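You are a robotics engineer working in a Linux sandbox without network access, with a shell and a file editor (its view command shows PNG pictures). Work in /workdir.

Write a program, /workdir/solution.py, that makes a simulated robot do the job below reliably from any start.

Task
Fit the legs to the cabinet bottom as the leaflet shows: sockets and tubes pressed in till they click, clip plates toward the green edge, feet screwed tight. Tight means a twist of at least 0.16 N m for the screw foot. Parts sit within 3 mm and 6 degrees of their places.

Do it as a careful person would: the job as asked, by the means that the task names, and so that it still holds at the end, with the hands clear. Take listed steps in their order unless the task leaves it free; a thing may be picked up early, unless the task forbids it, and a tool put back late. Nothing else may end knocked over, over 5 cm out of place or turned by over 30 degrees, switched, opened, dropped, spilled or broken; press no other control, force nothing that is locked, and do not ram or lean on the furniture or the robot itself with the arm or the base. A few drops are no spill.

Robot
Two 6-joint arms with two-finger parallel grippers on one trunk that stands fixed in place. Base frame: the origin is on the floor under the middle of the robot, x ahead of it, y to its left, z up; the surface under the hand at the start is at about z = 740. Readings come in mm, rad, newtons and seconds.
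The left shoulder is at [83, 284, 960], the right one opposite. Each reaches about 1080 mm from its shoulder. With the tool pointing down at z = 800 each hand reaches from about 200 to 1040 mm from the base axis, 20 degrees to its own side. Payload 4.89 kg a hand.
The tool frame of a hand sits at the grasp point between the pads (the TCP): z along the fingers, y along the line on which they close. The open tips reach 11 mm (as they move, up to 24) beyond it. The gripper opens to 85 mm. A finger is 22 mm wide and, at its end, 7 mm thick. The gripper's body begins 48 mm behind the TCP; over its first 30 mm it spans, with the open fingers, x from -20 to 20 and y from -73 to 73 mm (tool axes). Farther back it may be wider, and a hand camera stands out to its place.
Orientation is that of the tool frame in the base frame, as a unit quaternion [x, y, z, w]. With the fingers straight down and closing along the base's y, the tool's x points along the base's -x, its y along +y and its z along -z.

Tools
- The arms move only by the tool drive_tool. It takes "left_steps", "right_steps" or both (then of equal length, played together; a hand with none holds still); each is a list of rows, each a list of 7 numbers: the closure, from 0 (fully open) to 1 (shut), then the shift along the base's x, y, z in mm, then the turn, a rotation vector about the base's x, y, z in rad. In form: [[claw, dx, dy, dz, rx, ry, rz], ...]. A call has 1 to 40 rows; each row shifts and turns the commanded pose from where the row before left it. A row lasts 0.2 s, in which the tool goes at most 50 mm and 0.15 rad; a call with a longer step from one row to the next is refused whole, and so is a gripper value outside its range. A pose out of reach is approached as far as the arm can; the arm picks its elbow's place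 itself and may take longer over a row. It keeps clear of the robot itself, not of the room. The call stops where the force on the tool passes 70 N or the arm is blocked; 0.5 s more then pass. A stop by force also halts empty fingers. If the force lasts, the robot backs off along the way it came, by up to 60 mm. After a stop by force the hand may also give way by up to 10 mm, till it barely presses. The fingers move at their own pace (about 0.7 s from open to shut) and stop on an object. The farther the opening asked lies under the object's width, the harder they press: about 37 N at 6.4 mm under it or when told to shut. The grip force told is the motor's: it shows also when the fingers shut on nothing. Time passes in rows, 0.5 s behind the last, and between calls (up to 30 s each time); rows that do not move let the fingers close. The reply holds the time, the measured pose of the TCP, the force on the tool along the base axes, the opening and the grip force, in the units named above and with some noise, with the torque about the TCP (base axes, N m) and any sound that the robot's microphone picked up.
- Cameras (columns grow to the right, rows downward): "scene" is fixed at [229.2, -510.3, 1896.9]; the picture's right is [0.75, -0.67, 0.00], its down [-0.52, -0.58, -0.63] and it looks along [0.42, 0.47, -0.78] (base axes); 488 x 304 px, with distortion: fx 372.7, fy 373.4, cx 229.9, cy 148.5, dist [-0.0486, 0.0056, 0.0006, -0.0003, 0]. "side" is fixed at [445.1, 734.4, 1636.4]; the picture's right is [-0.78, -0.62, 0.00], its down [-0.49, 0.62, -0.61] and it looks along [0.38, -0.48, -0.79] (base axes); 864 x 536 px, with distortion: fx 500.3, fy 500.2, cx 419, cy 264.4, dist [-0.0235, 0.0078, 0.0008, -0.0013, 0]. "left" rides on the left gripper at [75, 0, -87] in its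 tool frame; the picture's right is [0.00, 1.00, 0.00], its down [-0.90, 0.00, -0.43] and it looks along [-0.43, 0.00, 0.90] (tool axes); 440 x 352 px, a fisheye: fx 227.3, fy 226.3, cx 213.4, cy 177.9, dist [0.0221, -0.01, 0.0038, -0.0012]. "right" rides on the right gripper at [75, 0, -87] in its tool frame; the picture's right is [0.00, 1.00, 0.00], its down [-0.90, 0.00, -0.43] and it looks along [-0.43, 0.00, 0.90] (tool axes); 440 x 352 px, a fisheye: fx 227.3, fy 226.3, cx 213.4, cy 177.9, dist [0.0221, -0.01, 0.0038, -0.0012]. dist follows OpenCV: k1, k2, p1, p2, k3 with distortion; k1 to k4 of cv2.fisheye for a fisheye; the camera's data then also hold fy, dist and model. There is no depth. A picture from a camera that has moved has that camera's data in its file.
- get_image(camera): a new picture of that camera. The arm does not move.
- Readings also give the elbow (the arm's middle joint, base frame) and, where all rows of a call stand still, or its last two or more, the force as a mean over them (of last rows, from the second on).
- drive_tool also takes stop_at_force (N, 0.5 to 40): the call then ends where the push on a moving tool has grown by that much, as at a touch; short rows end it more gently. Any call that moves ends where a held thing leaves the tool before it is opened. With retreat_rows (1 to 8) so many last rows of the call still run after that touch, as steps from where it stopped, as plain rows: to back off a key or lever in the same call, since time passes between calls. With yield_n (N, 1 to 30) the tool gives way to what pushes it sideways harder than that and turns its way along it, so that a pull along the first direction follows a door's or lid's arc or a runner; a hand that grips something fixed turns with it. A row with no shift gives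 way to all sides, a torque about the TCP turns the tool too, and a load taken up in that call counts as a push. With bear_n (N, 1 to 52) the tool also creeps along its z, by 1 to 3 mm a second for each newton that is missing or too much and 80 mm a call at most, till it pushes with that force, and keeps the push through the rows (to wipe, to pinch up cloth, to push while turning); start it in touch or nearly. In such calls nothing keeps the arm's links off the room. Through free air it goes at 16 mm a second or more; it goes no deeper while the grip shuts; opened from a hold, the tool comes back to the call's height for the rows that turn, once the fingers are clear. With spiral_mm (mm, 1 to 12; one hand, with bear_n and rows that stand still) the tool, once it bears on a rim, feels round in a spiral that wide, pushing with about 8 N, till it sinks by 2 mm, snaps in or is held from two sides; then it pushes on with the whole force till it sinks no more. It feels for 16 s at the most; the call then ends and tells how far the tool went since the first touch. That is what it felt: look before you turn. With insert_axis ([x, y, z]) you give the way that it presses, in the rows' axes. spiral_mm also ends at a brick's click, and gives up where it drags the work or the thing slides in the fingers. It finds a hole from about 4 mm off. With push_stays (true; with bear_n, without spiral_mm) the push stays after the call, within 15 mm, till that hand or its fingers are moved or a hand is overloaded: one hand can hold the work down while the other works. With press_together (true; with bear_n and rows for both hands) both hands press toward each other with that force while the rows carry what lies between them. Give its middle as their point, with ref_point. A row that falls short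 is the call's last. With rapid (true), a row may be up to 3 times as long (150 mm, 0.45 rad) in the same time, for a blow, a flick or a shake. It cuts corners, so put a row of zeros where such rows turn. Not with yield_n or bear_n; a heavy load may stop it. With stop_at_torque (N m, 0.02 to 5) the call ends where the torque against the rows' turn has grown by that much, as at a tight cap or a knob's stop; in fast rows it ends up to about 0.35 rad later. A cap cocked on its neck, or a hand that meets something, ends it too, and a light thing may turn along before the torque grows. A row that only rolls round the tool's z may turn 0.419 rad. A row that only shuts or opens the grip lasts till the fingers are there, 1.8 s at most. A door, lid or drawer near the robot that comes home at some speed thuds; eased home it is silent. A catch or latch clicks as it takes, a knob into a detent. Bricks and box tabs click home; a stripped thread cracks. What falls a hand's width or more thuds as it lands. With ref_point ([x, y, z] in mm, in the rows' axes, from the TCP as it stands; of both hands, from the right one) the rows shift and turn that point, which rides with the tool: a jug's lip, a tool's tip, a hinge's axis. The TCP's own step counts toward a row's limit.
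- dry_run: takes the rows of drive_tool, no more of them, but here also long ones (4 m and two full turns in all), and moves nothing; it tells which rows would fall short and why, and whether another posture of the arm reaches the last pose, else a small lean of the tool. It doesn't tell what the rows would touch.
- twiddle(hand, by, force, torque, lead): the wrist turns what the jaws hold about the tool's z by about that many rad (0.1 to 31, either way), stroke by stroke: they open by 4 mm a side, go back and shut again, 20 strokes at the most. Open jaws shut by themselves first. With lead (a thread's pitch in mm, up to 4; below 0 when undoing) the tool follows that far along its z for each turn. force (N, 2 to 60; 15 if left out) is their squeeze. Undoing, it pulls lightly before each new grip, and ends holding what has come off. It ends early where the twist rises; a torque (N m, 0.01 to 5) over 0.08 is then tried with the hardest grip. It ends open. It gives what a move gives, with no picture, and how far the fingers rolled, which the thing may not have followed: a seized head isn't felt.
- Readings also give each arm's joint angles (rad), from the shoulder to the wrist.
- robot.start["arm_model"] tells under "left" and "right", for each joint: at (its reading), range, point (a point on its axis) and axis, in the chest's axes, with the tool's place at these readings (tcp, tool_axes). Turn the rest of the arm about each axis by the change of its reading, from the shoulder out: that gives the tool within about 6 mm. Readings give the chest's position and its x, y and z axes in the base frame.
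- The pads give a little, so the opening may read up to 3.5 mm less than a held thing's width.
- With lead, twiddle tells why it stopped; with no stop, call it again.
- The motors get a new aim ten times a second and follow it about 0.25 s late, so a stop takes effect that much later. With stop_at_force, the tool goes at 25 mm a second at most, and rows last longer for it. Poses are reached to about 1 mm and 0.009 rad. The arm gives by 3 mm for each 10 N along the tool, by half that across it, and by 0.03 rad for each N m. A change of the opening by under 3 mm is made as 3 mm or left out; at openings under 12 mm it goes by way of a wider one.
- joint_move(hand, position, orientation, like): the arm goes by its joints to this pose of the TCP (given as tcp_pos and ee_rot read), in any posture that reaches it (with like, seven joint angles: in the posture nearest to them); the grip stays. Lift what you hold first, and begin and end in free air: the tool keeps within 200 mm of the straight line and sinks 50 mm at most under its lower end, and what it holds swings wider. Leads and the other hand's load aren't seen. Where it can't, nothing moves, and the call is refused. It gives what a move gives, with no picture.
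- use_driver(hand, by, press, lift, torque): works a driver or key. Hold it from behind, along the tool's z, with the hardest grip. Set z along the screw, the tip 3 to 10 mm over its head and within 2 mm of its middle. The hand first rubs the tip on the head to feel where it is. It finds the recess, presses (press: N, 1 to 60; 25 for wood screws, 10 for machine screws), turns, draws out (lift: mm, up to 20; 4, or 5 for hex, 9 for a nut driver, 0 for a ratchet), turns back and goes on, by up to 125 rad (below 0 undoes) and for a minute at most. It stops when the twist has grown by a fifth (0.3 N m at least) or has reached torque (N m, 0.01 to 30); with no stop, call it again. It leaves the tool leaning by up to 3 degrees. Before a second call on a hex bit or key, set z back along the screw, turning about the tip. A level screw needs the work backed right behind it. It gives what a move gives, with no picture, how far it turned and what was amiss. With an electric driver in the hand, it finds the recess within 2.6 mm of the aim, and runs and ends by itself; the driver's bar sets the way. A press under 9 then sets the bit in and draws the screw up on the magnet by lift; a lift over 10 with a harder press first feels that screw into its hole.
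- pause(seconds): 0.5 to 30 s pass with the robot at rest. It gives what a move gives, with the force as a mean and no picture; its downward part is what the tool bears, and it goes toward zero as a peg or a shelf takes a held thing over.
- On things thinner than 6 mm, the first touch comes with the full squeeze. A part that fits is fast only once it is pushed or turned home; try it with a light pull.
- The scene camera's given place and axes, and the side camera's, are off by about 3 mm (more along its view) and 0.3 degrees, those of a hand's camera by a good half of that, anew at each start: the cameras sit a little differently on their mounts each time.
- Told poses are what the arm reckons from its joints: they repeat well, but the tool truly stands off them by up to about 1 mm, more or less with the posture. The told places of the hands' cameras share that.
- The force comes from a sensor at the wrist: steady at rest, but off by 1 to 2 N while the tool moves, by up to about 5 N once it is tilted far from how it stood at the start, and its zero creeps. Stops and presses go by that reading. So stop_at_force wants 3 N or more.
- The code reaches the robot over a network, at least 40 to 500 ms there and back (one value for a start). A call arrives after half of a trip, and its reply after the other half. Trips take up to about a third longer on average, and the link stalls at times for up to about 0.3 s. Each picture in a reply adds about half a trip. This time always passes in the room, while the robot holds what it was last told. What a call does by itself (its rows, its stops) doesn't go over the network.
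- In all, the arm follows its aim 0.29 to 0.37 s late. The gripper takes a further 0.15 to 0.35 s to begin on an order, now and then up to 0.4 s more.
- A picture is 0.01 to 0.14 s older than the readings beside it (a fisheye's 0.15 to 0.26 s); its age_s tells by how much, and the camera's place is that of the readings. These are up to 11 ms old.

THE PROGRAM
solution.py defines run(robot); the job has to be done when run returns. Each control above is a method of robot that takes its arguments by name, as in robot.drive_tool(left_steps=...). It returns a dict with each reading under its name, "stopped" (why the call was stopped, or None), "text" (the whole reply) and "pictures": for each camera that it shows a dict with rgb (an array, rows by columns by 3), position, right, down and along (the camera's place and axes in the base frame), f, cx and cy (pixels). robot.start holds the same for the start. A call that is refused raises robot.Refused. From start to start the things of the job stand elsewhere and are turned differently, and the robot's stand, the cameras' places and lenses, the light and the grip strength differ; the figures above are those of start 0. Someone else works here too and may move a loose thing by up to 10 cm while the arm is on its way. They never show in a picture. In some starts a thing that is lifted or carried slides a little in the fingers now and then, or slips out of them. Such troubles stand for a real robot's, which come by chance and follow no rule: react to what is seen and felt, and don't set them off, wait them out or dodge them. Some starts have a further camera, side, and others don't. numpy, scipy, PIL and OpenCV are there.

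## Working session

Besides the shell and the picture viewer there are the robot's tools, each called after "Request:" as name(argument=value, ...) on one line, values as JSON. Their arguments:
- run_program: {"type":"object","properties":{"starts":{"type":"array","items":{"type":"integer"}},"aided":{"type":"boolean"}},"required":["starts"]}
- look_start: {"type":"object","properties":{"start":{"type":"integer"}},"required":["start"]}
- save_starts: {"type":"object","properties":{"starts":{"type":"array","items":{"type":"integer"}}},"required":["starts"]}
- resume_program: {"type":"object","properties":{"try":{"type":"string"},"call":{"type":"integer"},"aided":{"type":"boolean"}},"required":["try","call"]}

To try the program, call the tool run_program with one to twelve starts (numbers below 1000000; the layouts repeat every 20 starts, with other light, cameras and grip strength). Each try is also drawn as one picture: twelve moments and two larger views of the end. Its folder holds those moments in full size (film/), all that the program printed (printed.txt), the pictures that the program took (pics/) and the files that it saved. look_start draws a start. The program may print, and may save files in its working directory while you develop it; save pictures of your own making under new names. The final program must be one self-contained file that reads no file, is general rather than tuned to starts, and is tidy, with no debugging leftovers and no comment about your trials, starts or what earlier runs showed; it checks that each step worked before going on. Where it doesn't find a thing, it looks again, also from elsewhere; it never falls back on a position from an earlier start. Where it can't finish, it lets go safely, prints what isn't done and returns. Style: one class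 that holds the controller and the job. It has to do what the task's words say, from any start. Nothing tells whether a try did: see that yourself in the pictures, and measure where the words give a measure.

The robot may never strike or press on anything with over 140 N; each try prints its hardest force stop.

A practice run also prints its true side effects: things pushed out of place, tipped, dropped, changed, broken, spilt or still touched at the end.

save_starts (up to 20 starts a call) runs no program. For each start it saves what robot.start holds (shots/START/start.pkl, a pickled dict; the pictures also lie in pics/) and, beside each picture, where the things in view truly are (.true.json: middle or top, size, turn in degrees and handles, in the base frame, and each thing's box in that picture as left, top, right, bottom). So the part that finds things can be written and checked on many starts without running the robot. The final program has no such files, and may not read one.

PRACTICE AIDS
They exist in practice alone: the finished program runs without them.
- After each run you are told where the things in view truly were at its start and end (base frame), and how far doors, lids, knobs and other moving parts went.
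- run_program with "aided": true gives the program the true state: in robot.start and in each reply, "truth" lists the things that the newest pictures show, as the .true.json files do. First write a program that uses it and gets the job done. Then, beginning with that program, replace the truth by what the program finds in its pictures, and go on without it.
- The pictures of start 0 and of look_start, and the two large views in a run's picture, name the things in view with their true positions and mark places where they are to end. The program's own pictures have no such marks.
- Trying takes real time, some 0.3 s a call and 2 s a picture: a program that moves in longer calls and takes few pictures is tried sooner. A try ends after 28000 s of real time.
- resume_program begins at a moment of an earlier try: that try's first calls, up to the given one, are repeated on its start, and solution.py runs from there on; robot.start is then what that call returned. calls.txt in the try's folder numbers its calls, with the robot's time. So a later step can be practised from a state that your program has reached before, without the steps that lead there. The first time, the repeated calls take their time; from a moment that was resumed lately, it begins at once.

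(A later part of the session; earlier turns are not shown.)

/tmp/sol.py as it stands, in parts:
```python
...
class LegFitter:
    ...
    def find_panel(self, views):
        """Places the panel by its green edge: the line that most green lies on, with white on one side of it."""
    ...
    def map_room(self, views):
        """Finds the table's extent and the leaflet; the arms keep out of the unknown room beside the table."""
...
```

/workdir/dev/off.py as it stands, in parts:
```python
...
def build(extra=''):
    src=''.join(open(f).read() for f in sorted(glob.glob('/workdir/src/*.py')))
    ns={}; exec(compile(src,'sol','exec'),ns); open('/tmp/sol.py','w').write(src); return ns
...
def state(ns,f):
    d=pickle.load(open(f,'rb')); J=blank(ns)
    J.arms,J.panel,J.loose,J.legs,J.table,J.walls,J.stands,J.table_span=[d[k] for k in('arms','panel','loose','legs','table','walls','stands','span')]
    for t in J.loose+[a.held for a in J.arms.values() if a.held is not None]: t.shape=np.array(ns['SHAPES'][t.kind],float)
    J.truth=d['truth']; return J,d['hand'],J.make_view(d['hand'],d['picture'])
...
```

```bash
cd /workdir; cat src/60_move.py; sed -n 1,230p src/70_job.py
```

```text
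    # ------------------------------------------------------------------ moving

    def reading(self, hand):
        """The measured TCP and tool axes, in the frame that the hand's pictures are told in."""
        return (self.reply[hand + "_tcp_pos"] - self.arms[hand].bias,
                Rotation.from_quat(self.reply[hand + "_ee_rot"]).as_matrix())

    def take_aim(self, hand):
        """Takes the measured pose for the commanded one, which the next rows start from."""
        arm = self.arms[hand]
        arm.aim = tcp, tool = self.reading(hand)
        wound = arm.winding @ np.take(self.reply[hand + "_joint angles"], [0, 6])
        yaw = wound + self.wrap(np.arctan2(-tool[0, 1], tool[1, 1]) - wound)
        arm.pose = np.r_[tcp, yaw, np.arctan2(-tool[2, 0], -tool[2, 2])]

    def drive(self, hand, poses, still=0, **options):
        """Plays poses as rows of whole tenths of a mm, then rows that stand still; returns whether that was stopped."""
        arm, rows = self.arms[hand], []
        for pose in poses:
            shift, tool = np.round(pose[:3] - arm.aim[0], 1), self.tool_axes(pose)
            rows.append([arm.claw, *shift, *Rotation.from_matrix(tool @ arm.aim[1].T).as_rotvec()])
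            arm.aim = arm.aim[0] + shift, tool
        rows += [[arm.claw] + [0.0] * 6] * still
        for first in range(0, len(rows), 40):
            steps = np.array(rows[first:first + 40]).tolist()
            self.reply = self.robot.drive_tool(**{hand + "_steps": steps}, **options)
            arm.opening = self.reply[hand + "_width"]
            self.clicked |= "snap" in self.reply["text"] or "click" in self.reply["text"]
            if self.reply["stopped"] or "out of reach" in self.reply["text"]:
                self.take_aim(hand)
                if arm.held is not None and not self.holds(hand):
                    raise RuntimeError(f"the {arm.held.kind} slipped out of the {hand} hand")
                if not self.reply["stopped"]:
                    raise RuntimeError(f"the {hand} hand fell short of a pose")
                return True
        if len(poses):
            arm.pose = np.array(poses[-1])
        return False

    def holds(self, hand):
        arm = self.arms[hand]
        return arm.held is not None and abs(arm.opening - arm.held_width) < 4 and self.reply[hand + "_gripper_force"] > 8

    def move(self, hand, *corners):
        """Goes through free air along straight lines, with a rest at each corner, and makes sure that it arrived."""
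        arm = self.arms[hand]
        for _ in range(3):
            poses, start = [], arm.pose
            for corner in corners:
                if np.abs(corner - start).max() > 1e-6:
                    poses += [*self.line(start, corner, 44), corner, corner]
                start = corner
            if self.drive(hand, poses + [start]):
                raise RuntimeError(f"the {hand} hand was stopped on its way: {self.reply['stopped']}")
            tcp, tool = self.reading(hand)
            turn = Rotation.from_matrix(tool @ arm.aim[1].T).as_rotvec()
            if np.linalg.norm(tcp - arm.aim[0]) < 1.6 and np.linalg.norm(turn) < 0.014:
                arm.aim = (arm.aim[0] + 0.3 * (tcp - arm.aim[0]), Rotation.from_rotvec(0.3 * turn).as_matrix() @ arm.aim[1])
                return
            self.take_aim(hand)
            corners = corners[-1:]

    def travel(self, hand, *goals):
        """Goes to the first of these poses that there is a clear way to."""
        for goal in goals:
            corners = self.route(hand, goal)
            if corners is not None:
                return self.move(hand, *corners)
        raise RuntimeError(f"the {hand} hand has no clear way")

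    def force(self, hand):
        return np.array(self.reply[hand + "_contact_force"], float)

    def feel(self, hand, goal, step, touch=TOUCH, **options):
        """Goes straight toward a pose in steps of this length; returns whether a touch ended that."""
        arm = self.arms[hand]
        start, way = arm.pose, goal - arm.pose
        touched = self.drive(hand, self.line(start, goal, step, 0.03), 2, stop_at_force=touch, **options)
        if touched and "row's line" in self.reply["text"]:
            arm.pose = start + way * np.clip((arm.pose - start)[:3] @ way[:3] / max(way[:3] @ way[:3], 1e-6), 0, 1)
            arm.aim = arm.pose[:3], self.tool_axes(arm.pose)
        return touched

    def lower(self, hand, drop, step, touch=TOUCH):
        """Goes down by this shift, giving way to what pushes sideways; returns whether it came to bear on something."""
        arm, idle = self.arms[hand], self.force(hand)
        goal, stalls = self.shifted(arm.pose, drop), 0
        while stalls < 2:
            height = arm.pose[2]
            if not self.feel(hand, goal, step, touch):
                return False
            push = (self.force(hand) - idle) * [1, 1, 0]
            if np.linalg.norm(push) < 1.2:
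                break
            give = push / max(SIDE_STIFFNESS, np.linalg.norm(push))
            goal = self.shifted(goal, give)
            self.drive(hand, [self.shifted(arm.pose, give)], 2)
            stalls += height - arm.pose[2] < 0.8
        return True

    def bear_down(self, hand, force, **options):
        """Presses straight down with this force."""
        self.drive(hand, [], 10, bear_n=force, insert_axis=[0, 0, -1], **options)
        self.take_aim(hand)

    def set_opening(self, hand, opening):
        self.arms[hand].claw = float(np.clip(1 - opening / FULL_OPENING, 0, 1))
        self.drive(hand, [], 3)

    def release(self, hand):
        """Opens the jaws a little and draws them back along the fingers."""
        arm = self.arms[hand]
        arm.held = None
        self.set_opening(hand, arm.opening + RELEASE)
        self.move(hand, self.shifted(arm.pose, back=LEAVE))

    def park(self, hand):
        """Takes a hand up and back from the table, to its own side."""
        arm = self.arms[hand]
        if not arm.parked:
            side = 1 if hand == "left" else -1
            self.travel(hand, np.array([self.panel.pos[0] - 290, self.panel.pos[1] + side * 325, self.table + 300, 0, 0]))
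            arm.parked = True

    def use(self, hand):
        """Makes room for one hand to work."""
        self.park(HANDS[hand == "left"])
        self.arms[hand].parked = False

    def look(self, hand):
        """A new picture of a hand's camera. Its place also tells the steady error of the hand's readings."""
        arm = self.arms[hand]
        view = self.make_view(hand, self.robot.get_image(camera=hand)["pictures"][hand])
        arm.pictures += 1
        change = (self.reading(hand)[0] - view.tcp) * max(1 / arm.pictures, 0.2)
        arm.bias, arm.aim = arm.bias + change, (arm.aim[0] - change, arm.aim[1])
        return view

    def look_from(self, hand, pose):
        """A picture from a pose, or from as near to it as there is a way."""
        arm, inward = self.arms[hand], (self.panel.pos - (120, 0, 0) - pose[:3]) * [1, 1, 0]
        self.travel(hand, *(self.shifted(pose, pull * inward + rise * UP)
                            for pull in (0, 0.1, 0.2, 0.35, 0.5) for rise in (0, 60)), arm.pose)
        view = self.look(hand)
        return view if arm.held is None else self.without(view, [self.in_room(arm.held, view.tcp, view.tool)])


    # ------------------------------------------------------------------ finding the work

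    def first_look(self):
        """Finds the panel and the table from high in front of the robot."""
        views = []
        for x, y in ((700, 0), (620, 120), (780, 60), (560, -20)):
            for hand, side in zip(HANDS, (1, -1)):
                start, goal = self.arms[hand].pose, np.array([x, y + side * 180, self.table + 310, 0, 0])
                self.set_opening(hand, FULL_OPENING)
                self.move(hand, np.r_[start[0], goal[1:]], goal)
                views.append(self.look(hand))
            if self.find_panel(views):
                self.map_room(views)
                return
        raise RuntimeError("the cabinet bottom isn't in sight")

    def survey(self, shift=(0, 0)):
        """Looks over the table from many sides and finds the panel and the loose parts anew."""
        first = not self.surveyed
        views = []
        for hand, side in zip(HANDS, (1, -1)):
            self.use(hand)
            yaw = np.arctan2(self.panel.rot[1, 0], self.panel.rot[0, 0])
            own = [self.look_from(hand, np.r_[self.panel.pos + self.panel.rot @ pose[:3], pose[3] + yaw, pose[4]])
                   for pose in (SURVEY_POSES + [*shift, 0, 0, 0]) * [1, side, 1, side, 1]]
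            if first:
                self.calibrate(hand, own)
                own = [self.make_view(hand, view.picture) for view in own]
            views += own
        self.place_panel(views, first)
        if first:
            self.table = self.panel.pos[2] - PANEL_THICKNESS
            self.map_room(views)
        self.surveyed = True
        stacks = [self.stack(leg) for leg in self.legs if leg.fitted]
        self.loose = [part for part in self.find_parts(views, self.panel.pos, (450, 650))
                      if all(self.distance(stack, self.middle(part)) > 8 for stack in stacks)]

    def place_panel(self, views, first):
        """Finds the panel by its green edge, then exactly by its free holes and by the legs that it has."""
        before = self.panel
        if not self.find_panel(views[::len(SURVEY_POSES)]) or (
                not first and np.abs(self.corners(before.shape[0]) @ (self.panel.rot - before.rot).T
                                     + self.panel.pos - before.pos).max() < 7):
            self.panel = before
        spots = [leg.spot for leg in self.legs if not leg.fitted]
        if spots and self.match_holes(views, spots, (8, 8, 4 if first else 0.01, 0.02), (14, 8, 4, 3)) > 12:
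            return
        pairs = []
        for leg in self.legs:
            if leg.fitted:
                stack = self.stack(leg)
                before = stack.pos.copy()
                if self.fit(stack, self.near_views(stack, views), 6 * np.eye(6)[:2], (12, 8, 5, 3, 2)) > 0.35:
                    pairs.append((before, stack.pos))
        if pairs:
            old, new = np.array(pairs).swapaxes(0, 1)
            lever = old - old.mean(0)
            turn = self.about_z(np.cross(lever, new - old)[:, 2].sum() / ((lever ** 2).sum() + 100))
            self.panel.pos, self.panel.rot = new.mean(0) + turn @ (self.panel.pos - old.mean(0)), turn @ self.panel.rot

    def stack(self, leg):
        """What is fitted on a leg as one thing, without the pegs that the panel hides."""
        boxes = np.vstack([SHAPES[kind] + np.r_[np.zeros(6), SEAT[kind], SEAT[kind]] for kind in leg.fitted])
        return self.make("leg", self.panel.pos + self.panel.rot @ [*leg.spot, 0], self.panel.rot, boxes[boxes[:, 7] > 0])

    def without(self, view, things):
        """A view in which these things, and what they hide, aren't seen."""
        seen = view.seen.copy()
        for thing in things:
            if np.all((self.corners(thing.shape[0], 4) @ thing.rot.T + thing.pos - view.origin) @ view.axes[:, 2] > 10):
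                seen &= ~self.paint(view, thing, 3)
        return SimpleNamespace(**{**vars(view), "seen": seen})

    def others(self, *left_out):
        """The loose parts and the legs, but for these."""
        return ([part for part in self.loose if all(part is not thing for thing in left_out)]
                + [self.stack(leg) for leg in self.legs if leg.fitted and all(leg is not thing for thing in left_out)])

    def check_loose(self, view):
        """Makes sure that the loose parts near a camera still stand where they were found."""
        for part in self.loose:
            if np.linalg.norm(self.middle(part) - view.origin) < 330 and (self.middle(part) - view.origin) @ view.axes[:, 2] > 60:
                mask = self.paint(view, part, 0)
                if (mask & view.seen).sum() > max(0.5 * mask.sum(), 60) and view.solid[mask & view.seen].mean() < LEAST_FILL[part.kind]:
                    raise RuntimeError(f"a {part.kind} isn't where it was")

    def find_in_hand(self, hand, view):
        """Measures how the held part lies between the pads; it may have slid or turned there."""
        arm = self.arms[hand]
        view, expected = self.without(view, self.others()), self.in_room(arm.held, view.tcp, view.tool)
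        x, y, z = view.tool.T
        spin = expected.rot[:, 2] * (0.15 if expected.kind == "socket" else 0.005)
        middle = self.middle(expected)
        slides = np.array([np.r_[3 * x, 0, 0, 0], np.r_[3 * z, 0, 0, 0], np.r_[0.06 * np.cross(y, middle - view.tcp), 0.06 * y]])
        play = [np.r_[0.3 * y, 0, 0, 0], np.r_[0, 0, 0, 0.003 * x], np.r_[0, 0, 0, spin]]
        best, best_share = expected, -1.0
        for start in (0 * slides[0], *(2.5 * slides), *(-2.5 * slides)):
            turn = Rotation.from_rotvec(start[3:]).as_matrix()
            part = self.make(expected.kind, middle + turn @ (expected.pos - middle) + start[:3], turn @ expected.rot)
            share = self.fit(part, [view], [*slides, *play], (10, 6, 4, 3, 2, 2))
            if share > best_share + 0.03:
                best, best_share = part, share
        self.note("in hand", hand, best_share, expected, best)
        if best_share < 0.3:
            raise RuntimeError(f"the {expected.kind} isn't seen between the pads")
        arm.held = self.in_hand(best, view.tcp, view.tool)
        return best

    def find_leg(self, hand, leg, views):
        """Measures a leg, or its holes, and corrects the panel's place by that; returns the way that the leg leans."""
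        arm = self.arms[hand]
        self.panel.pos[2] = arm.level or self.panel.pos[2]
        if not leg.fitted:
            if self.match_holes(views, [leg.spot], (3, 3, 1, 0.003), (9, 4, 2.5)) < 2:
                raise RuntimeError(f"the {leg.name} holes aren't where they were")
            arm.level = self.panel.pos[2]
            return UP
        stack = self.stack(leg)
        foot, lean = stack.pos.copy(), 0.008 * ("tube" in leg.fitted)
        freedom = [(2, 0, 0, 0, 0, 0), (0, 2, 0, 0, 0, 0), (0, 0, 0.3, 0, 0, 0)]
        freedom += [np.r_[np.cross(turn, self.middle(stack) - foot), turn] for turn in lean * np.eye(3)[:2]]
        share = self.fit(stack, [self.without(view, self.others(leg)) for view in views], freedom, (8, 5, 3, 2, 2))
        self.note("leg", leg, share, foot, stack)
        if share < 0.35:
            raise RuntimeError(f"the {leg.name} leg isn't where it was")
        self.panel.pos[:2] += (stack.pos - foot)[:2]
        return stack.rot[:, 2]

    # ------------------------------------------------------------------ the job

    def choose(self, kind, leg):
        """The best plan to bring a loose part to a leg. One that can't go there at once is first set on the panel."""
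        target, rise = self.seated(kind, leg), ENTRY[kind] - SEAT[kind] + HOVER
        parts = [part for part in self.loose if part.kind == kind]
        if not parts:
            raise RuntimeError(f"no loose {kind} is in sight")
        hands = HANDS if leg.spot[1] > 0 else HANDS[::-1]
        for hand in hands:
            plan = min((self.best_grasp(hand, part, GRIPS[kind], target, rise) for part in parts),
                       key=lambda plan: plan.cost + (np.linalg.norm(plan.part.pos - target.pos) / 200) ** 2)
            if plan.pose is not None:
                return plan
        for hand in hands:
            for place in self.free_places(kind, hand):
                plan = min((self.best_grasp(hand, part, grip, place, LIFT) for part in parts
                            for grip in (GRIPS[kind], *RING_GRIPS * (kind == "clip"))
                            if np.linalg.norm(part.pos - self.panel.pos) > 100), key=lambda plan: plan.cost, default=None)
                if plan is not None and plan.pose is not None:
                    self.pick(plan)
                    self.put_down(hand, place)
                    return self.choose(kind, leg)
        raise RuntimeError(f"no hand can take a {kind} as it lies")

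    def free_places(self, kind, hand):
        """Places between the legs where a part can be set down and taken again."""
        side = 1 if hand == "left" else -1
        places = [self.make(kind, self.panel.pos + self.panel.rot @ [-30, side * y, 0], self.panel.rot @ self.about_z(-side * yaw))
                  for y in (70, 0, -70) for yaw in (0.3, 0.0)]
        return [place for place in places if all(self.distance(part, place.pos + 10 * UP) > 50 for part in self.loose)]

    def pick(self, plan):
        """Takes a loose part and lifts it, after looking from above and from close by that it is still there."""
        hand, part, arm = plan.hand, plan.part, self.arms[plan.hand]
        self.use(hand)
        near = self.shifted(plan.pose, back=APPROACH)
        high = self.shifted(near, max(self.table + 180 - near[2], 0) * UP)
        corners = self.route(hand, high)
        self.move(hand, *(corners or [arm.pose]))
        self.set_opening(hand, plan.opening)
        self.check_loose(self.look(hand))
        self.travel(hand, near)
        view = self.look(hand)
        self.check_loose(view)
        before = self.make(part.kind, part.pos, part.rot)
        share = self.fit(part, [self.without(view, self.others(part))], self.on_top(part, 3, 0.1), (10, 6, 4, 3, 2, 2))
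        self.note("pick", plan, share, before, part)
        if share < 0.35 or np.linalg.norm(part.pos - before.pos) > 6:
            raise RuntimeError(f"the {part.kind} isn't where it was")
        pose = min(self.grasps(part, plan.grip), key=lambda pose: np.abs(pose[3:] - plan.pose[3:]).sum())
        self.move(hand, self.shifted(pose, back=APPROACH - 15))
        if self.feel(hand, pose, 4) and np.linalg.norm(arm.pose[:3] - pose[:3]) > 3:
            self.move(hand, self.shifted(pose, back=APPROACH))
            raise RuntimeError(f"the fingers met something on their way to the {part.kind}")
        self.set_opening(hand, 0)
        arm.held, arm.held_width = self.in_hand(part, *self.reading(hand)), plan.grip.width
        arm.held.pos[1] -= (arm.held.pos + arm.held.rot @ plan.grip.anchor)[1]
        if not self.holds(hand):
            arm.held = None
            self.set_opening(hand, plan.opening)
            self.move(hand, self.shifted(pose, back=APPROACH))
            raise RuntimeError(f"the jaws didn't close on the {part.kind}")
        self.loose = [thing for thing in self.loose if thing is not part]
        self.move(hand, self.shifted(pose, LIFT * UP))

    def hold_over(self, hand, target, rise):
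        """The hand pose that has the held part at a target, from which it can be raised by that much."""
        arm = self.arms[hand]
        cost, pose = self.best_hold(hand, arm.held, arm.held_width, target, rise)
        if not np.isfinite(cost):
            raise RuntimeError(f"the {arm.held.kind} can't be brought to its place as it is held")
        return pose

    def put_down(self, hand, place):
        """Stands the held part on a free place and lets go of it."""
        arm = self.arms[hand]
        self.travel(hand, self.shifted(self.hold_over(hand, place, LIFT), LIFT * UP))
        self.find_in_hand(hand, self.look(hand))
        pose = self.hold_over(hand, place, LIFT)
        self.move(hand, self.shifted(pose, 8 * UP))
        self.feel(hand, self.shifted(pose, -8 * UP), 1.5)
        part = self.in_room(arm.held, *self.reading(hand))
        self.loose.append(self.make(part.kind, [*part.pos[:2], place.pos[2]], place.rot))
        self.release(hand)

    def line_up(self, hand, leg):
        """Shows the held part beside its leg and measures both; returns the hand poses at its entry and at rest."""
        arm, kind = self.arms[hand], self.arms[hand].held.kind
        rise = ENTRY[kind] - SEAT[kind] + HOVER
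        over = self.shifted(self.hold_over(hand, self.seated(kind, leg), rise), rise * UP)
        across = self.tool_axes(over)[:, 1]
        across *= np.sign(across @ (self.panel.pos - over[:3]))
        back = (arm.base - over[:3]) * [1, 1, 0] / np.linalg.norm((arm.base - over[:3])[:2])
        self.travel(hand, *(self.shifted(over, side * across + pull * back) for pull in (0, 30, 60) for side in (75, -75)))
        view = self.look(hand)
        axis = self.find_leg(hand, leg, [self.without(view, [self.find_in_hand(hand, view)])])
        poses = []
        for height in (ENTRY[kind], REST[kind]):
            target = self.seated(kind, leg, height)
```

```bash
cd /workdir; sed -n 231,505p src/70_job.py; cat dev/debug_tail.py; cat dev/off.py
```

```text
            target.pos[:2] += axis[:2] * height
            poses.append(min(self.holds_at(arm.held, target), key=lambda pose: abs(pose[3] - over[3])))
        self.travel(hand, self.shifted(poses[0], HOVER * UP))
        return poses

    def set_in(self, hand, leg):
        """Lowers the held socket, tube or foot into its leg, feeling for the way in, and presses it home if it clicks."""
        arm, kind = self.arms[hand], self.arms[hand].held.kind
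        entry, rest = self.line_up(hand, leg)
        self.move(hand, self.shifted(entry, 5 * UP))
        way = (rest - entry)[:3] / (entry[2] - rest[2])
        self.clicked = False
        on_rim = self.lower(hand, 10 * way, 1.2)
        if on_rim:
            self.bear_down(hand, 10)
        if arm.pose[2] > entry[2] - 3.5 and not self.clicked:
            self.bear_down(hand, PRESS if kind == "socket" else 10, spiral_mm=4)
        if arm.pose[2] > entry[2] - 2.5 and not self.clicked:
            self.move(hand, self.shifted(entry, HOVER * UP))
            raise RuntimeError(f"the {kind} didn't go into its place")
        if arm.pose[2] > rest[2] + 8 and not self.clicked:
            self.lower(hand, (arm.pose[2] - rest[2] - 5) * way, 3)
        if arm.pose[2] > rest[2] + 1.5 and not self.clicked:
            self.lower(hand, min(arm.pose[2] - rest[2] + 8, 16) * way, 1.2)
        if not self.clicked:
            self.bear_down(hand, 10 if kind == "foot" else PRESS)
        self.note("set", hand, leg, on_rim, self.clicked, entry, rest)
        if arm.pose[2] > rest[2] + 4 and not self.clicked:
            self.move(hand, self.shifted(entry, HOVER * UP))
            raise RuntimeError(f"the {kind} stuck on its way down")

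    def slide_on(self, hand, leg):
        """Hooks the held clip over its tube plate side first, levels it and slides it down onto the socket."""
        arm = self.arms[hand]
        entry, rest = self.line_up(hand, leg)
        clip = self.in_room(arm.held, entry[:3], self.tool_axes(entry))
        ahead, across = clip.rot[:, 0], self.tool_axes(entry)[:, 1]
        heel, tip = clip.pos - CLIP_BORE * ahead, CLIP_TIP * np.sign(np.cross(across, UP) @ ahead)
        tipped = np.r_[heel + Rotation.from_rotvec(-tip * across).apply(entry[:3] - heel), entry[3], entry[4] + tip]
        self.move(hand, self.shifted(tipped, 8 * UP - 3 * ahead))
        idle = self.force(hand)
        if self.feel(hand, self.shifted(tipped, -3 * UP - 3 * ahead), 1, 3) and arm.pose[2] > tipped[2] - 1:
            self.move(hand, self.shifted(entry, HOVER * UP))
            raise RuntimeError("the clip met the end of its tube")
        self.feel(hand, self.shifted(arm.pose, 6.5 * ahead), 0.5, 3)
        give = (self.force(hand) - idle) * [1, 1, 0] / SIDE_STIFFNESS - 0.5 * ahead
        shift = self.reading(hand)[0] - tipped[:3] + give
        self.note("hook", shift, give)
        self.feel(hand, self.shifted(entry, shift - 3 * UP), 1, 6)
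        way = (rest - entry)[:3] / (entry[2] - rest[2])
        self.lower(hand, (arm.pose[2] - rest[2] - 4) * way, 3, 6)
        self.note("set", hand, leg, False, False, entry, rest)
        if arm.pose[2] > entry[2] - 15:
            self.move(hand, self.shifted(entry, HOVER * UP))
            raise RuntimeError("the clip didn't go over its tube")
        self.lower(hand, 8 * way, 1)

    def find_on_leg(self, hand, kind, leg):
        """Takes a picture and finds a part on a leg in it, at whatever height; None if it isn't there."""
        view = self.without(self.look(hand), self.others(leg))
        best, best_share = None, LEAST_SHARE_FITTED[kind]
        for height in np.arange(SEAT[kind], (ENTRY if kind == "clip" else REST)[kind] + 1, 10 if kind == "clip" else 4):
            part = self.seated(kind, leg, height)
            part.shape = part.shape[part.shape[:, 7] + SEAT[kind] > 0]
            share = self.fit(part, [view], np.diag([1, 1, 2, 0, 0, 0.1])[[0, 1, 2, 5]], (8, 5, 3, 2, 2))
            if share > best_share:
                best, best_share = part, share + 0.03
        self.note("check", leg, kind, best_share, best)
        return best

    def mount(self, kind, leg):
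        """Brings a loose part onto a leg and lets go of it."""
        hand = next((hand for hand in HANDS if self.holds(hand)), None)
        if hand is None:
            plan = self.choose(kind, leg)
            self.pick(plan)
            hand = plan.hand
        self.use(hand)
        (self.slide_on if kind == "clip" else self.set_in)(hand, leg)
        leg.fitted.append(kind)
        if self.clicked and kind in ("socket", "tube"):
            leg.done.append(kind)
        self.release(hand)
        part = self.find_on_leg(hand, kind, leg)
        if kind == "clip" and part is not None and self.sits_right(part, leg):
            leg.done.append(kind)

    def sits_right(self, part, leg):
        place = self.seated(part.kind, leg)
        return abs(part.pos[2] - place.pos[2]) < 3 and part.rot[:, 0] @ place.rot[:, 0] > np.cos(3 * DEG)

    def fit_part(self, kind, leg):
        """One step of the leaflet, taken up from wherever it was left."""
        if kind not in leg.fitted:
            self.mount(kind, leg)
        if kind not in leg.done:
            {"socket": self.press_home, "tube": self.press_home, "clip": self.set_right, "foot": self.screw}[kind](leg)
            leg.done.append(kind)

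    def reach_leg(self, leg):
        """Brings a free hand to where it sees a leg well, and measures the leg; returns that hand."""
        hand = "left" if leg.spot[1] > 0 else "right"
        top = self.stack(leg).pos + (self.stack(leg).shape[:, 7].max() + 60) * UP
        self.use(hand)
        self.travel(hand, *(np.r_[top - [back, 0, 0], 0, 15 * DEG] for back in (30, 60, 90)))
        self.set_opening(hand, FULL_OPENING)
        return hand

    def press_home(self, leg):
        """Presses on the rim of a socket or tube with the fingertips, for one that didn't click in the grip."""
        kind, hand = leg.fitted[-1], self.reach_leg(leg)
        part = self.find_on_leg(hand, kind, leg)
        if part is None:
            leg.fitted.pop()
            raise RuntimeError(f"the {kind} isn't on its leg")
        opening = GRIPS[kind].width - 12
        rim = self.seated(kind, leg, REST[kind] + part.shape[:, 7].max()).pos
        poses = [self.shifted(np.r_[rim, 0, pitch * DEG], back=self.tip_reach(opening)) for pitch in (0, 5, 10, 15)]
        self.set_opening(hand, opening)
        self.travel(hand, *(self.shifted(pose, 12 * UP) for pose in poses
                            if self.posture(hand, pose[None])[0][0] > LEAST_SLACK))
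        above, self.clicked = self.arms[hand].pose, False
        touched = self.feel(hand, self.shifted(above, -22 * UP), 1.5)
        if touched:
            self.bear_down(hand, HARDEST_PRESS)
        self.note("press", touched, self.clicked, self.arms[hand].pose - above)
        self.move(hand, self.shifted(above, 10 * UP))
        if not touched:
            raise RuntimeError(f"the fingertips missed the {kind}")

    def set_right(self, leg):
        """Takes a clip on its tube again by the plate, turns it to the green edge and pushes it down."""
        hand = self.reach_leg(leg)
        clip = self.find_on_leg(hand, "clip", leg)
        if clip is None:
            leg.fitted.pop()
            raise RuntimeError("the clip isn't on its tube")
        if self.sits_right(clip, leg):
            return
        raise RuntimeError("the clip doesn't sit right")

    def stroke(self, leg):
        """The hand, and its poses at falling yaw, for the longest clear turn of a foot that stands on its tube."""
        best = (-np.inf, None, None)
        grasps = self.grasps(self.seated("foot", leg, REST["foot"]), GRIPS["foot"])
        for hand in (HANDS if leg.spot[1] > 0 else HANDS[::-1]):
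            for pitch in np.array([0, 5, 10, 15, 20]) * DEG:
                poses = grasps[np.isclose(grasps[:, 4], pitch)][::-1]
                samples = [self.shifted(poses, rise * UP) for rise in (SEAT["foot"] - REST["foot"], 35)]
                gap, slack = self.clearance(hand, samples, GRIPS["foot"].width + RELEASE)
                clear = (gap.reshape(2, -1).min(0) > 4) & (slack.reshape(2, -1).min(0) > 10)
                for run in np.split(np.arange(len(poses)), np.flatnonzero(np.diff(clear)) + 1):
                    run = run[max(len(run) - 25, 0) // 2:][:25]
                    score = len(run) - pitch / DEG
                    if clear[run[0]] and len(run) > 3 and score > best[0]:
                        best = (score, hand, poses[run])
            if best[1] is not None:
                return best[1:]
        raise RuntimeError(f"no hand can turn the {leg.name} foot")

    def twist(self, hand):
        return self.reply[hand + "_ft_torque"][2]

    @staticmethod
    def along(arc, start, end, step):
        """Poses on an arc from one yaw (left out) to another."""
        yaws = np.linspace(start, end, int(np.ceil(abs(end - start) / step + 1e-6)) + 1)[1:]
        return np.column_stack([np.interp(-yaws, -arc[:, 3], column) for column in arc.T])

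    def turn_foot(self, hand, arc):
        """One stroke: grips the foot and turns it along an arc; returns whether it is tight."""
        arm, idle = self.arms[hand], self.twist(hand)
        self.set_opening(hand, 0)
        if abs(arm.opening - GRIPS["foot"].width) > 4:
            raise RuntimeError("the jaws didn't close on the foot")
        seating = self.drive(hand, self.along(arc, arc[0, 3], arc[-1, 3], 0.108), 1, stop_at_torque=0.1)
        while (seating or self.twist(hand) - idle > 0.1) and self.twist(hand) - idle < TIGHT and arm.pose[3] > arc[-1, 3]:
            step = np.clip((TIGHT - self.twist(hand) + idle) / 0.04, 1, 4) * DEG
            self.drive(hand, self.along(arc, arm.pose[3], max(arm.pose[3] - step, arc[-1, 3]), step), 3)
        return self.twist(hand) - idle >= TIGHT, self.twist(hand) - idle

    def screw(self, leg):
        """Turns a foot down its thread stroke by stroke, till the twist that it bears shows that it is tight."""
        hand, poses = self.stroke(leg)
        arm, opening = self.arms[hand], GRIPS["foot"].width + RELEASE
        self.use(hand)
        self.travel(hand, self.shifted(poses[len(poses) // 2], 50 * UP))
        self.set_opening(hand, opening)
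        foot = self.find_on_leg(hand, "foot", leg)
        if foot is None:
            leg.fitted.pop()
            raise RuntimeError("the foot isn't on its tube")
        thread, lead = REST["foot"] - SEAT["foot"], THREAD_PITCH / (2 * np.pi)
        sunk = np.clip(self.seated("foot", leg, REST["foot"]).pos[2] - foot.pos[2], 0, thread)
        self.travel(hand, self.shifted(poses[0], 35 * UP))
        if self.feel(hand, self.shifted(poses[0], -sunk * UP), 4):
            raise RuntimeError("the fingers met the foot")
        for _ in range(int(MOST_TURNS * 2 * np.pi / (poses[0, 3] - poses[-1, 3])) + 1):
            arc = self.shifted(poses, -np.minimum(sunk + (poses[0, 3] - poses[:, 3]) * lead, thread + 1)[:, None] * UP)
            tight, twist = self.turn_foot(hand, arc)
            sunk = min(sunk + (poses[0, 3] - arm.pose[3]) * lead, thread)
            self.note("stroke", hand, sunk, np.degrees(arm.pose[3]), twist, self.force(hand))
            if tight:
                self.release(hand)
                self.find_on_leg(hand, "foot", leg)
                return
            self.set_opening(hand, opening)
            if self.drive(hand, self.along(self.shifted(poses, -sunk * UP), arm.pose[3], poses[0, 3], 0.14), 2):
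                raise RuntimeError(f"the {hand} hand was stopped as it turned back")
        raise RuntimeError("the foot doesn't get tight")

    # ------------------------------------------------------------------ seeing it through

    def clear_hands(self):
        """Frees each hand that holds no part from whatever it is at."""
        for hand, arm in self.arms.items():
            self.drive(hand, [], 2)
            self.take_aim(hand)
            if not self.holds(hand):
                arm.held = None
                if self.reply[hand + "_gripper_force"] > 8:
                    self.set_opening(hand, arm.opening + RELEASE)
                if self.panel is not None and self.clearance(hand, arm.pose, arm.opening)[0][0] < TRAVEL_GAP:
                    self.move(hand, self.shifted(arm.pose, back=LEAVE))

    def set_aside(self):
        """Puts down what a hand still holds."""
        for hand, arm in self.arms.items():
            if self.holds(hand):
                self.use(hand)
                places = self.free_places(arm.held.kind, hand)
                self.put_down(hand, min(places, key=lambda place: self.best_hold(hand, arm.held, arm.held_width, place, LIFT)[0]))

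    def recover(self, attempt):
        """After a setback: looks at everything again, from elsewhere; a part that fails twice is taken anew."""
        self.clear_hands()
        if self.surveyed:
            self.survey(SURVEY_SHIFTS[attempt % len(SURVEY_SHIFTS)])
            if attempt % 2:
                self.set_aside()

    def attempt(self, step, *arguments):
        """Runs a step; returns whether it went through."""
        try:
            step(*arguments)
            return True
        except (RuntimeError, self.robot.Refused) as setback:
            print(f"Setback: {setback}")
            self.note("setback", setback)
            return False

    def persist(self, step, *arguments):
        """Tries a step several times; returns whether it went through in the end."""
        for attempt in range(TRIES):
            if self.attempt(step, *arguments):
                return True
            self.attempt(self.recover, attempt)
        return False

    def note(self, *facts):
        pass

    def run(self):
        steps = [(kind, leg) for kind in SEAT for leg in self.legs if kind != "clip" or leg.spot[0] < 0]
        if self.persist(self.first_look) and self.persist(self.survey):
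            given_up = []
            for kind, leg in steps:
                if leg.name not in given_up and not self.persist(self.fit_part, kind, leg):
                    given_up.append(leg.name)
                    self.attempt(self.set_aside)
            self.attempt(self.clear_hands)
            for hand in HANDS:
                self.attempt(self.park, hand)
        undone = [f"{leg.name} {kind}" for kind, leg in steps if kind not in leg.done]
        print("Not done: " + ", ".join(undone) if undone else "All legs are fitted.")


import pickle, time, traceback
class Spy:
    def __init__(s, r): s.r = r; s.start = r.start; s.Refused = r.Refused; s.truth = []; s.n = 0; s.log = open('calls.log', 'w')
    def get_image(s, **k):
        s.n += 1; r = s.r.get_image(**k); s.truth = r.get('truth', []); return r
    def drive_tool(s, **k):
        s.n += 1; r = s.r.drive_tool(**k); h = 'left' if 'left_steps' in k else 'right'
        e = (Rotation.from_quat(r[h + '_ee_rot']) * Rotation.from_quat([0, 1, 0, 0]).inv()).as_euler('ZYX', degrees=True)
        extra = [l for l in r['text'].split('\n') if not l.startswith(('time_s', 'left_', 'right_', 'chest ', 'left joints', 'right joints'))]
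        print(s.n, r['time_s'], h[0], len(k[h + '_steps']), {a: b for a, b in k.items() if 'steps' not in a and 'axis' not in a} or '', r[h + '_tcp_pos'], e.round(1).tolist(), 'F', r[h + '_contact_force'], 'T', r[h + '_ft_torque'][2], 'w', r[h + '_width'], r[h + '_gripper_force'], [x[:75] for x in extra] or '', file=s.log, flush=True)
        return r
class Debug(LegFitter):
    def say(s, *a): print(s.robot.n, *a, file=s.robot.log, flush=True)
    def true(s, t):
        c = [q for q in s.robot.truth if t.kind in q['name']]
        if not c: return 'no truth'
        m = s.middle(t) + (t.rot @ [-6.7, 0, 0] if t.kind == 'clip' else 0)
        q = min(c, key=lambda q: np.linalg.norm(m - q['centre']))
        yaw = np.degrees(np.arctan2(t.rot[1, 0], t.rot[0, 0])) - 90 - q['yaw']
        return 'err %s yaw %.1f tilt %.1f/%s' % ((m - q['centre']).round(1), s.wrap(yaw, {'socket': 90, 'clip': 360}.get(t.kind, 1e-3)), np.degrees(np.arccos(min(1, t.rot[2, 2]))), q['tilt'])
    def look(s, hand):
        v = super().look(hand); a = s.arms[hand]
        pickle.dump(dict(picture=v.picture, truth=s.robot.truth, hand=hand, arms=s.arms, panel=s.panel, loose=s.loose, legs=s.legs, table=s.table, walls=s.walls, stands=s.stands, span=s.table_span), open('look%04d.pkl' % s.robot.n, 'wb'))
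        return v
    def survey(s, *a):
        super().survey(*a); s.say('SURVEY', s.panel.pos.round(1), s.table_span.round().ravel(), [(p.kind[0], *p.pos[:2].round().astype(int).tolist(), round(p.share, 2)) for p in s.loose])
    def note(s, what, *f):
        rv = lambda a, b: np.degrees(Rotation.from_matrix(b.rot @ a.rot.T).as_rotvec()).round(1)
        if what == 'pick': s.say('PICK', f[3].kind, f[0].hand, 'w', f[0].grip.width, np.degrees(f[0].pose[3:]).round(), 'share %.2f' % f[1], 'moved', (f[3].pos - f[2].pos).round(1), s.true(f[3]))
        elif what == 'in hand': s.say('HAND', f[2].kind, 'share %.2f' % f[1], *(('moved', (f[3].pos - f[2].pos).round(1), rv(f[2], f[3]), s.true(f[3]), '| prior', s.true(f[2])) if f[3] else ()))
        elif what == 'leg': s.say('LEG', f[0].name, 'share %.2f' % f[1], 'moved', (f[3].pos - f[2]).round(1), 'at', f[3].pos.round(1), 'lean', (f[3].rot[:2, 2] * 130).round(1))
        elif what == 'set': s.say('SET', s.arms[f[0]].held.kind, f[1].name, 'rim', f[2], 'click', f[3], 'off', (s.arms[f[0]].pose - f[5])[:3].round(1))
        elif what == 'check': s.say('CHECK', f[1], 'share %.2f' % f[2], *(((f[3].pos - s.seated(f[1], f[0]).pos).round(1), 'yaw %.1f' % np.degrees(np.arctan2(f[3].rot[1, 0], f[3].rot[0, 0]))) if f[3] else ('NONE',)))
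        elif what == 'setback': s.say('SETBACK', f[0]); print('  at call', s.robot.n)
        else: s.say(what.upper(), *[np.round(x, 2) if isinstance(x, (float, np.ndarray)) else x for x in f])
import os
def resumed(robot, d):
    if robot.start['time_s'] < 1: return
    st = pickle.load(open(open('/workdir/dev/resume.txt').read().strip(), 'rb'))
    for k in ('panel', 'loose', 'legs', 'table', 'walls', 'stands'): setattr(d, k, st[k])
    for g in d.legs: g.done = getattr(g, 'done', list(g.fitted))
    d.table_span, d.surveyed = st['span'], True
    for h in HANDS:
        for k, v in vars(st['arms'][h]).items(): setattr(d.arms[h], k, v)
        d.take_aim(h)
    for t in d.loose + [a.held for a in d.arms.values() if a.held is not None]: t.shape = np.array(SHAPES[t.kind], float)
    d.first_look = lambda: None; real = d.survey
    def skip(*a): d.survey = real
    d.survey = skip
def run(robot):
    t = time.time(); spy = Spy(robot)
    if robot.start['time_s'] > 1: spy.start = pickle.load(open('/workdir/shots/0/start.pkl', 'rb'))
    d = Debug(spy); d.reply = robot.start; resumed(robot, d); d.run(); print('calls', d.robot.n, 'sim', d.reply['time_s'], 'real %.0f' % (time.time() - t))
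import sys,pickle,glob,json,time
import numpy as np, cv2
from types import SimpleNamespace
from scipy.spatial.transform import Rotation
def build(extra=''):
    src=''.join(open(f).read() for f in sorted(glob.glob('/workdir/src/*.py')))
    ns={}; exec(compile(src,'sol','exec'),ns); open('/tmp/sol.py','w').write(src); return ns
def pic(f):
    r=pickle.load(open(f,'rb')); return list(r['pictures'].values())[0]
def draw(J,v,things,sc=2,col=(0,255,0)):
    im=cv2.resize(v.picture['rgb'][...,::-1].copy(),None,fx=sc,fy=sc,interpolation=cv2.INTER_CUBIC)
    im=(255*(im/255.)**.75).astype(np.uint8)
    for t in things:
        _,px,_=J.outline(v,t)
        for u in px:
            if np.all(np.abs(u)<2000): cv2.circle(im,tuple(((u+.5)*sc-.5).round().astype(int).tolist()),0 if sc<2 else 1,col,-1)
    return im
def tile(ims,cols):
    ims=list(ims)
    while len(ims)%cols: ims.append(np.zeros_like(ims[0]))
    return np.vstack([np.hstack(ims[i:i+cols]) for i in range(0,len(ims),cols)])
def blank(ns):
    L=ns['LegFitter']; J=L.__new__(L)
    J.arms={h:SimpleNamespace(mount=SimpleNamespace(pos=np.array([75,0,-87.]),rot=J.camera_axes(ns['CAMERA_MOUNT'])),opening=85.1,wood=np.array([200,170,130.])) for h in ('left','right')}
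    return J
SV=(1,2,3,6,8,9,12,13,15,16,19)
def truth(s):
    al={}
    for c in ('scene','side','left','right'):
        for t in json.load(open(f'/workdir/shots/{s}/pics/000_{c}.true.json'))['things']: al[t['name'],tuple(t['centre'])]=t
    return list(al.values())
def tmid(J,t):
    return J.middle(t)+(t.rot@[-6,0,0] if t.kind=='clip' else 0)
def surveyed(ns,s):
    J=blank(ns); J.table=740.; V=[]
    for h in ('left','right'):
        P=[pic(f'/workdir/runs/009_start{s}/{h}{i}.pkl') for i in range(5)]
        J.calibrate(h,[J.make_view(h,p) for p in P]); V+=[J.make_view(h,p) for p in P]
    ok=J.find_panel([V[0],V[5]]); J.p0=J.panel.pos.copy()
    J.nh=J.match_holes(V,np.array(list(ns['LEG_SPOTS'].values())),np.array([8,8,4,.02]),(14,8,4,3)); J.table=J.panel.pos[2]-18
    J.map_room(V)
    return J,V

def blank(ns,s=0):
    L=ns['LegFitter']
    if not hasattr(L,'take_aim'): L.take_aim=lambda s,h:None
    return L(SimpleNamespace(start=pickle.load(open(f'/workdir/shots/{s}/start.pkl','rb'))))
def world(ns,s):
    J=blank(ns,s); J.panel=J.make('panel',[794,175,758],np.eye(3)); J.table_span=np.array([[570,-421],[1269,775.]])
    J.walls=[J.make("wall",[920,y,740],np.eye(3),[(0,0,0,500,200,0,-300,1000)]) for y in (-421-ns['WALL_ROOM']-200,775+ns['WALL_ROOM']+200)]
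    import os
    if s in SV:
        if not os.path.exists(f'/tmp/st{s}.pkl'): pickle.dump(surveyed(ns,s)[0].stands,open(f'/tmp/st{s}.pkl','wb'))
        J.stands=pickle.load(open(f'/tmp/st{s}.pkl','rb'))
    for t in truth(s):
        for k in ns['SEAT']:
            if k in t['name']:
                R=J.about_z(np.radians(t['yaw']+90)); J.loose.append(J.make(k,np.r_[t['centre'][:2],740]+(R@[6,0,0] if k=='clip' else 0),R))
    return J
def state(ns,f):
    d=pickle.load(open(f,'rb')); J=blank(ns)
    J.arms,J.panel,J.loose,J.legs,J.table,J.walls,J.stands,J.table_span=[d[k] for k in('arms','panel','loose','legs','table','walls','stands','span')]
    for t in J.loose+[a.held for a in J.arms.values() if a.held is not None]: t.shape=np.array(ns['SHAPES'][t.kind],float)
    J.truth=d['truth']; return J,d['hand'],J.make_view(d['hand'],d['picture'])
def crop(J,v,things,size=110,out=660,gamma=.55,mark=True):
    px=np.vstack([J.outline(v,t)[1] for t in things]); c=(px.min(0)+px.max(0))/2; size=max(size,np.ptp(px,axis=0).max()+20); sc=out/size
    M=np.array([[sc,0,out/2-sc*c[0]],[0,sc,out/2-sc*c[1]]])
    im=cv2.warpAffine(v.picture['rgb'][...,::-1].copy(),M,(out,out),flags=cv2.INTER_CUBIC); im=(255*(im/255.)**gamma).astype(np.uint8)
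    if mark:
        for u in px: cv2.circle(im,tuple((M@np.r_[u,1]).round().astype(int).tolist()),1,(0,0,255),-1)
    return im
```

```bash
cd /workdir; for s in 21 22 23 24 25 26 27 28 29 30 31 32; do echo "== $s"; cat runs/015_start$s/printed.txt | tr '\n' ' ' | cut -c1-900; echo; done; ls runs/015_start25 runs/015_start25/film; cat dev/track.py dev/replay.py
```

```text
== 21
Setback: a socket isn't where it was   at call 58 Setback: the clip can't be brought to its place as it is held   at call 270 Setback: the clip can't be brought to its place as it is held   at call 294 Setback: the clip can't be brought to its place as it is held   at call 318 Setback: the clip can't be brought to its place as it is held   at call 318 Setback: the clip slipped out of the right hand   at call 335 Setback: no loose clip is in sight   at call 335 Setback: no hand can take a clip as it lies   at call 360 Setback: no hand can take a clip as it lies   at call 384 Not done: front right clip, front right foot calls 620 sim 1859.8 real 1825 

== 22
Setback: a socket isn't where it was   at call 60 All legs are fitted. calls 572 sim 1489.2 real 1882 

== 23
Setback: the front left holes aren't where they were   at call 61 Setback: a foot isn't where it was   at call 279 Setback: the foot didn't go into its place   at call 513 All legs are fitted. calls 587 sim 1737.3 real 2210 

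== 24
Setback: the tube slipped out of the right hand   at call 195 Setback: the jaws didn't close on the clip   at call 252 Setback: the clip slipped out of the right hand   at call 311 Setback: no hand can take a clip as it lies   at call 336 Setback: no hand can take a clip as it lies   at call 360 Setback: no hand can take a clip as it lies   at call 385 Setback: no hand can take a clip as it lies   at call 410 Setback: no hand can take a clip as it lies   at call 434 Not done: front right clip, front right foot calls 664 sim 1655.8 real 1660 

== 25
Setback: the right hand has no clear way   at call 6 Setback: the right hand has no clear way   at call 9 Setback: the right hand has no clear way   at call 12 Setback: the right hand has no clear way   at call 15 Setback: the right hand has no clear way   at call 18 Setback: the right hand has no clear way   at call 21 Setback: the right hand fell short of a pose   at call 24 Not done: rear left socket, front left socket, rear right socket, front right socket, rear left tube, front left tube, rear right tube, front right tube, front left clip, front right clip, rear left foot, front left foot, rear right foot, front right foot calls 24 sim 33.1 real 17 

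== 26
Setback: a tube isn't where it was   at call 75 Setback: no loose socket is in sight   at call 120 Setback: no loose socket is in sight   at call 144 Setback: no loose socket is in sight   at call 168 Setback: no loose socket is in sight   at call 193 Setback: a tube isn't where it was   at call 242 Setback: no loose tube is in sight   at call 308 Setback: the tube didn't go into its place   at call 371 Setback: a clip isn't where it was   at call 433 Setback: no loose clip is in sight   at call 457 Setback: no loose clip is in sight   at call 481 Setback: no loose clip is in sight   at call 506 Setback: no loose clip is in sight   at call 531 Setback: no loose clip is in sight   at call 555 Not done: front right clip, front right foot calls 783 sim 1890.0 real 1836 

== 27
Setback: the clip isn't seen between the pads   at call 229 Setback: the clip can't be brought to its place as it is held   at call 253 Setback: the clip isn't seen between the pads   at call 279 Setback: the clip can't be brought to its place as it is held   at call 279 Setback: the clip can't be brought to its place as it is held   at call 303 Setback: the clip isn't seen between the pads   at call 329 Setback: the clip can't be brought to its place as it is held   at call 329 Setback: the clip can't be brought to its place as it is held   at call 353 Setback: the clip isn't seen between the pads   at call 379 Setback: the clip isn't seen between the pads   at call 381 Setback: the clip can't be brought to its place as it is held   at call 381 Setback: the clip can't be brought to its place as it is held   at call 405 Setback: the clip isn't seen between the pads   at call 431 Setback:

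== 28
Setback: the jaws didn't close on the foot   at call 330 All legs are fitted. calls 577 sim 1550.4 real 1961 

== 29
Setback: the jaws didn't close on the socket   at call 39 Setback: the rear right holes aren't where they were   at call 121 Setback: the rear right holes aren't where they were   at call 147 Setback: the rear right holes aren't where they were   at call 188 Setback: a tube isn't where it was   at call 234 Setback: a tube isn't where it was   at call 263 Setback: a tube isn't where it was   at call 292 Setback: a tube isn't where it was   at call 321 Setback: a tube isn't where it was   at call 350 Setback: a tube isn't where it was   at call 379 Not done: front right socket, front right tube, front right clip, front right foot calls 710 sim 1861.2 real 1788 

== 30
Setback: the tube slipped out of the right hand   at call 197 Setback: no hand can take a tube as it lies   at call 222 Setback: no hand can take a tube as it lies   at call 246 Setback: no hand can take a tube as it lies   at call 271 Setback: no hand can take a tube as it lies   at call 296 Setback: no hand can take a tube as it lies   at call 320 Not done: front right tube, front right clip, front right foot calls 581 sim 1414.4 real 1476 

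== 31
Setback: the rear right holes aren't where they were   at call 82 Setback: the clip didn't go over its tube   at call 284 All legs are fitted. calls 614 sim 1857.6 real 2335 

== 32
Setback: the socket didn't go into its place   at call 71 Setback: the jaws didn't close on the foot   at call 519 All legs are fitted. calls 603 sim 1578.3 real 1982 

runs/015_start25:
calls.log
calls.txt
film
film.png
look0003.pkl
look0006.pkl
pics
printed.txt
solution.py

runs/015_start25/film:
00_0s.png
01_5s.png
02_5s.png
03_11s.png
04_16s.png
05_16s.png
06_22s.png
07_22s.png
08_27s.png
09_32s.png
10_32s.png
11_33s.png
import sys,glob,pickle
last={}
for f in sorted(glob.glob(sys.argv[1]+'/look*.pkl')):
    T=pickle.load(open(f,'rb'))['truth']
    for q in T:
        if sys.argv[2] in q['name']:
            v=(tuple(q['centre']),q['yaw'],q.get('tilt'))
            if v not in last: print(f[-8:-4],q['name'],v); last[v]=1
import sys,re; sys.path.insert(0,'/workdir/dev')
from off import *
ns=build(); src=open('/workdir/dev/debug_tail.py').read(); exec(src,ns)
class Out:
    def write(s,x): sys.stdout.write(x)
    def flush(s): pass
def dstate(f,n):
    J,h,v=state(ns,f); J.__class__=ns['Debug']; J.robot=SimpleNamespace(n=n,log=Out(),truth=J.truth); return J,h,v
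if __name__=='__main__':
  for d in sys.argv[1:]:
    last=None; L=open(d+'/calls.log').read().split('\n')
    for i,l in enumerate(L):
        m=re.match(r'(\d+) (PICK|HAND) (\w+)',l)
        if not m: continue
        n=int(m[1])
        if m[2]=='HAND' and last=='PICK':
            J,h,v=dstate(f'{d}/look{n:04d}.pkl',n)
            try:
                p=J.find_in_hand(h,v); leg=min(J.legs,key=lambda g:np.linalg.norm((J.seated('tube',g).pos-p.pos)[:2])); p0=J.panel.pos.copy()
                J.arms[h].level=getattr(J.arms[h],"level",None); J.find_leg(h,leg,[J.without(v,[p])])
                if not leg.fitted: print('   holes',(J.panel.pos-p0).round(1),J.seated('tube',leg,0).pos.round(1))
            except RuntimeError as e: print(e)
        last=m[2]
```

View /workdir/start0/pics/000_side.png

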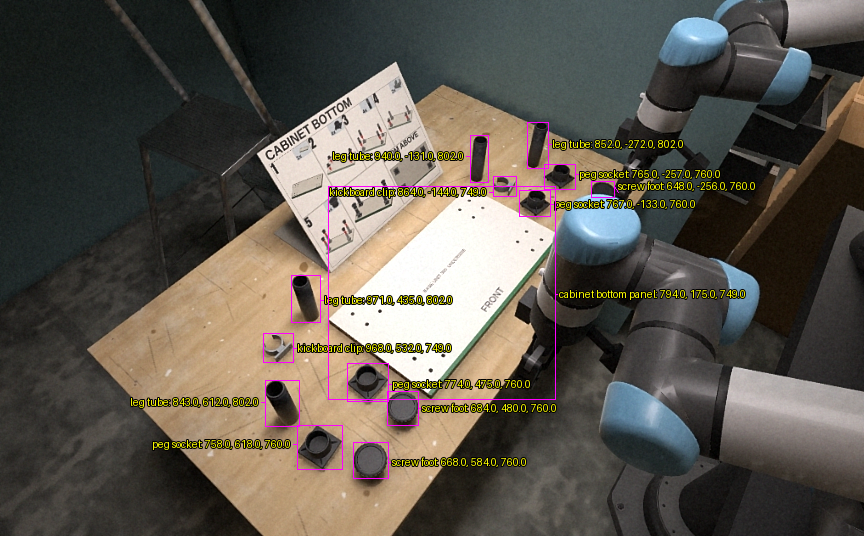

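```bash
cd /workdir; cat runs/015_start25/calls.log | cut -c1-220 | head -12; cat > /tmp/a.py <<'E'
import sys; sys.path.insert(0,'/workdir/dev')
from off import *
ns=build()
J,h,v=state(ns,'runs/015_start25/look0003.pkl'); J2,h2,v2=state(ns,'runs/015_start25/look0006.pkl')
J=J2
print(J.find_panel([v,v2]),J.panel.pos); J.map_room([v,v2]); print(J.table_span,[(s.pos,s.shape) for s in J.stands])
cov,wood=J.dbg
im=np.hstack([v.picture['rgb'][...,::-1],v2.picture['rgb'][...,::-1]])
m=np.hstack([cov,wood]).astype(np.uint8)*255; m=cv2.resize(m,(880,293)); 
cv2.imwrite('/tmp/a.png',np.vstack([im,np.dstack([m]*3),np.dstack([np.hstack([v.wood,v2.wood]).astype(np.uint8)*255]*3)]))
print(J.arms['left'].wood,J.arms['right'].wood)
E
python3 /tmp/a.py
```

```text
1 1.3 l 3  [553.3, 477.4, 1043.0] [0.0, 0.1, 0.1] F [0.1, -0.4, 0.3] T 0.0 w 85.1 0.0 
2 5.2 l 16  [699.5, 179.9, 1049.7] [0.0, 0.0, 0.1] F [-0.1, -0.5, 0.8] T -0.01 w 85.1 0.1 
4 6.7 r 3  [548.4, -116.4, 980.6] [0.0, 0.0, 0.0] F [0.1, -0.1, 0.3] T 0.01 w 85.1 0.1 
5 9.8 r 12  [700.1, -179.4, 1049.8] [0.0, 0.0, 0.0] F [-0.1, -0.1, 0.1] T 0.01 w 85.1 0.0 
6 SETBACK the right hand has no clear way
7 11.1 l 2  [699.9, 180.2, 1049.8] [0.0, 0.0, 0.1] F [0.1, 0.3, 0.4] T -0.01 w 85.1 0.1 
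8 12.2 r 2  [700.3, -179.7, 1049.9] [0.0, 0.0, 0.0] F [-0.1, -0.2, 0.2] T -0.01 w 85.1 0.2 
9 13.9 r 5  [699.8, -179.9, 1099.7] [0.0, 0.0, 0.0] F [0.1, -0.2, -0.5] T -0.01 w 85.1 0.1 
9 SETBACK the right hand has no clear way
10 15.1 l 2  [699.9, 180.2, 1049.8] [0.0, 0.0, 0.1] F [0.5, -0.1, 0.5] T -0.01 w 85.1 0.1 
11 16.2 r 2  [699.8, -179.9, 1099.7] [0.0, 0.0, 0.0] F [-0.1, -0.1, -0.4] T -0.01 w 85.1 0.1 
12 17.9 r 5  [699.6, -179.8, 1149.8] [0.0, 0.0, 0.0] F [0.0, 0.1, 0.2] T -0.01 w 85.1 0.1 
True [793.42243418 174.87131283 758.        ]
[[ 568.42243418  -85.12868717]
 [1034.67243418  774.87131283]] [(array([936.69166495, 247.37131283, 740.        ]), array([[100.        ,  -3.80468534,   0.        , 106.        ,
        323.32759775,   0.        , -20.        , 310.        ]]))]
[250.5274  218.69588 164.73064] [252.11069 214.21527 155.66856]
```

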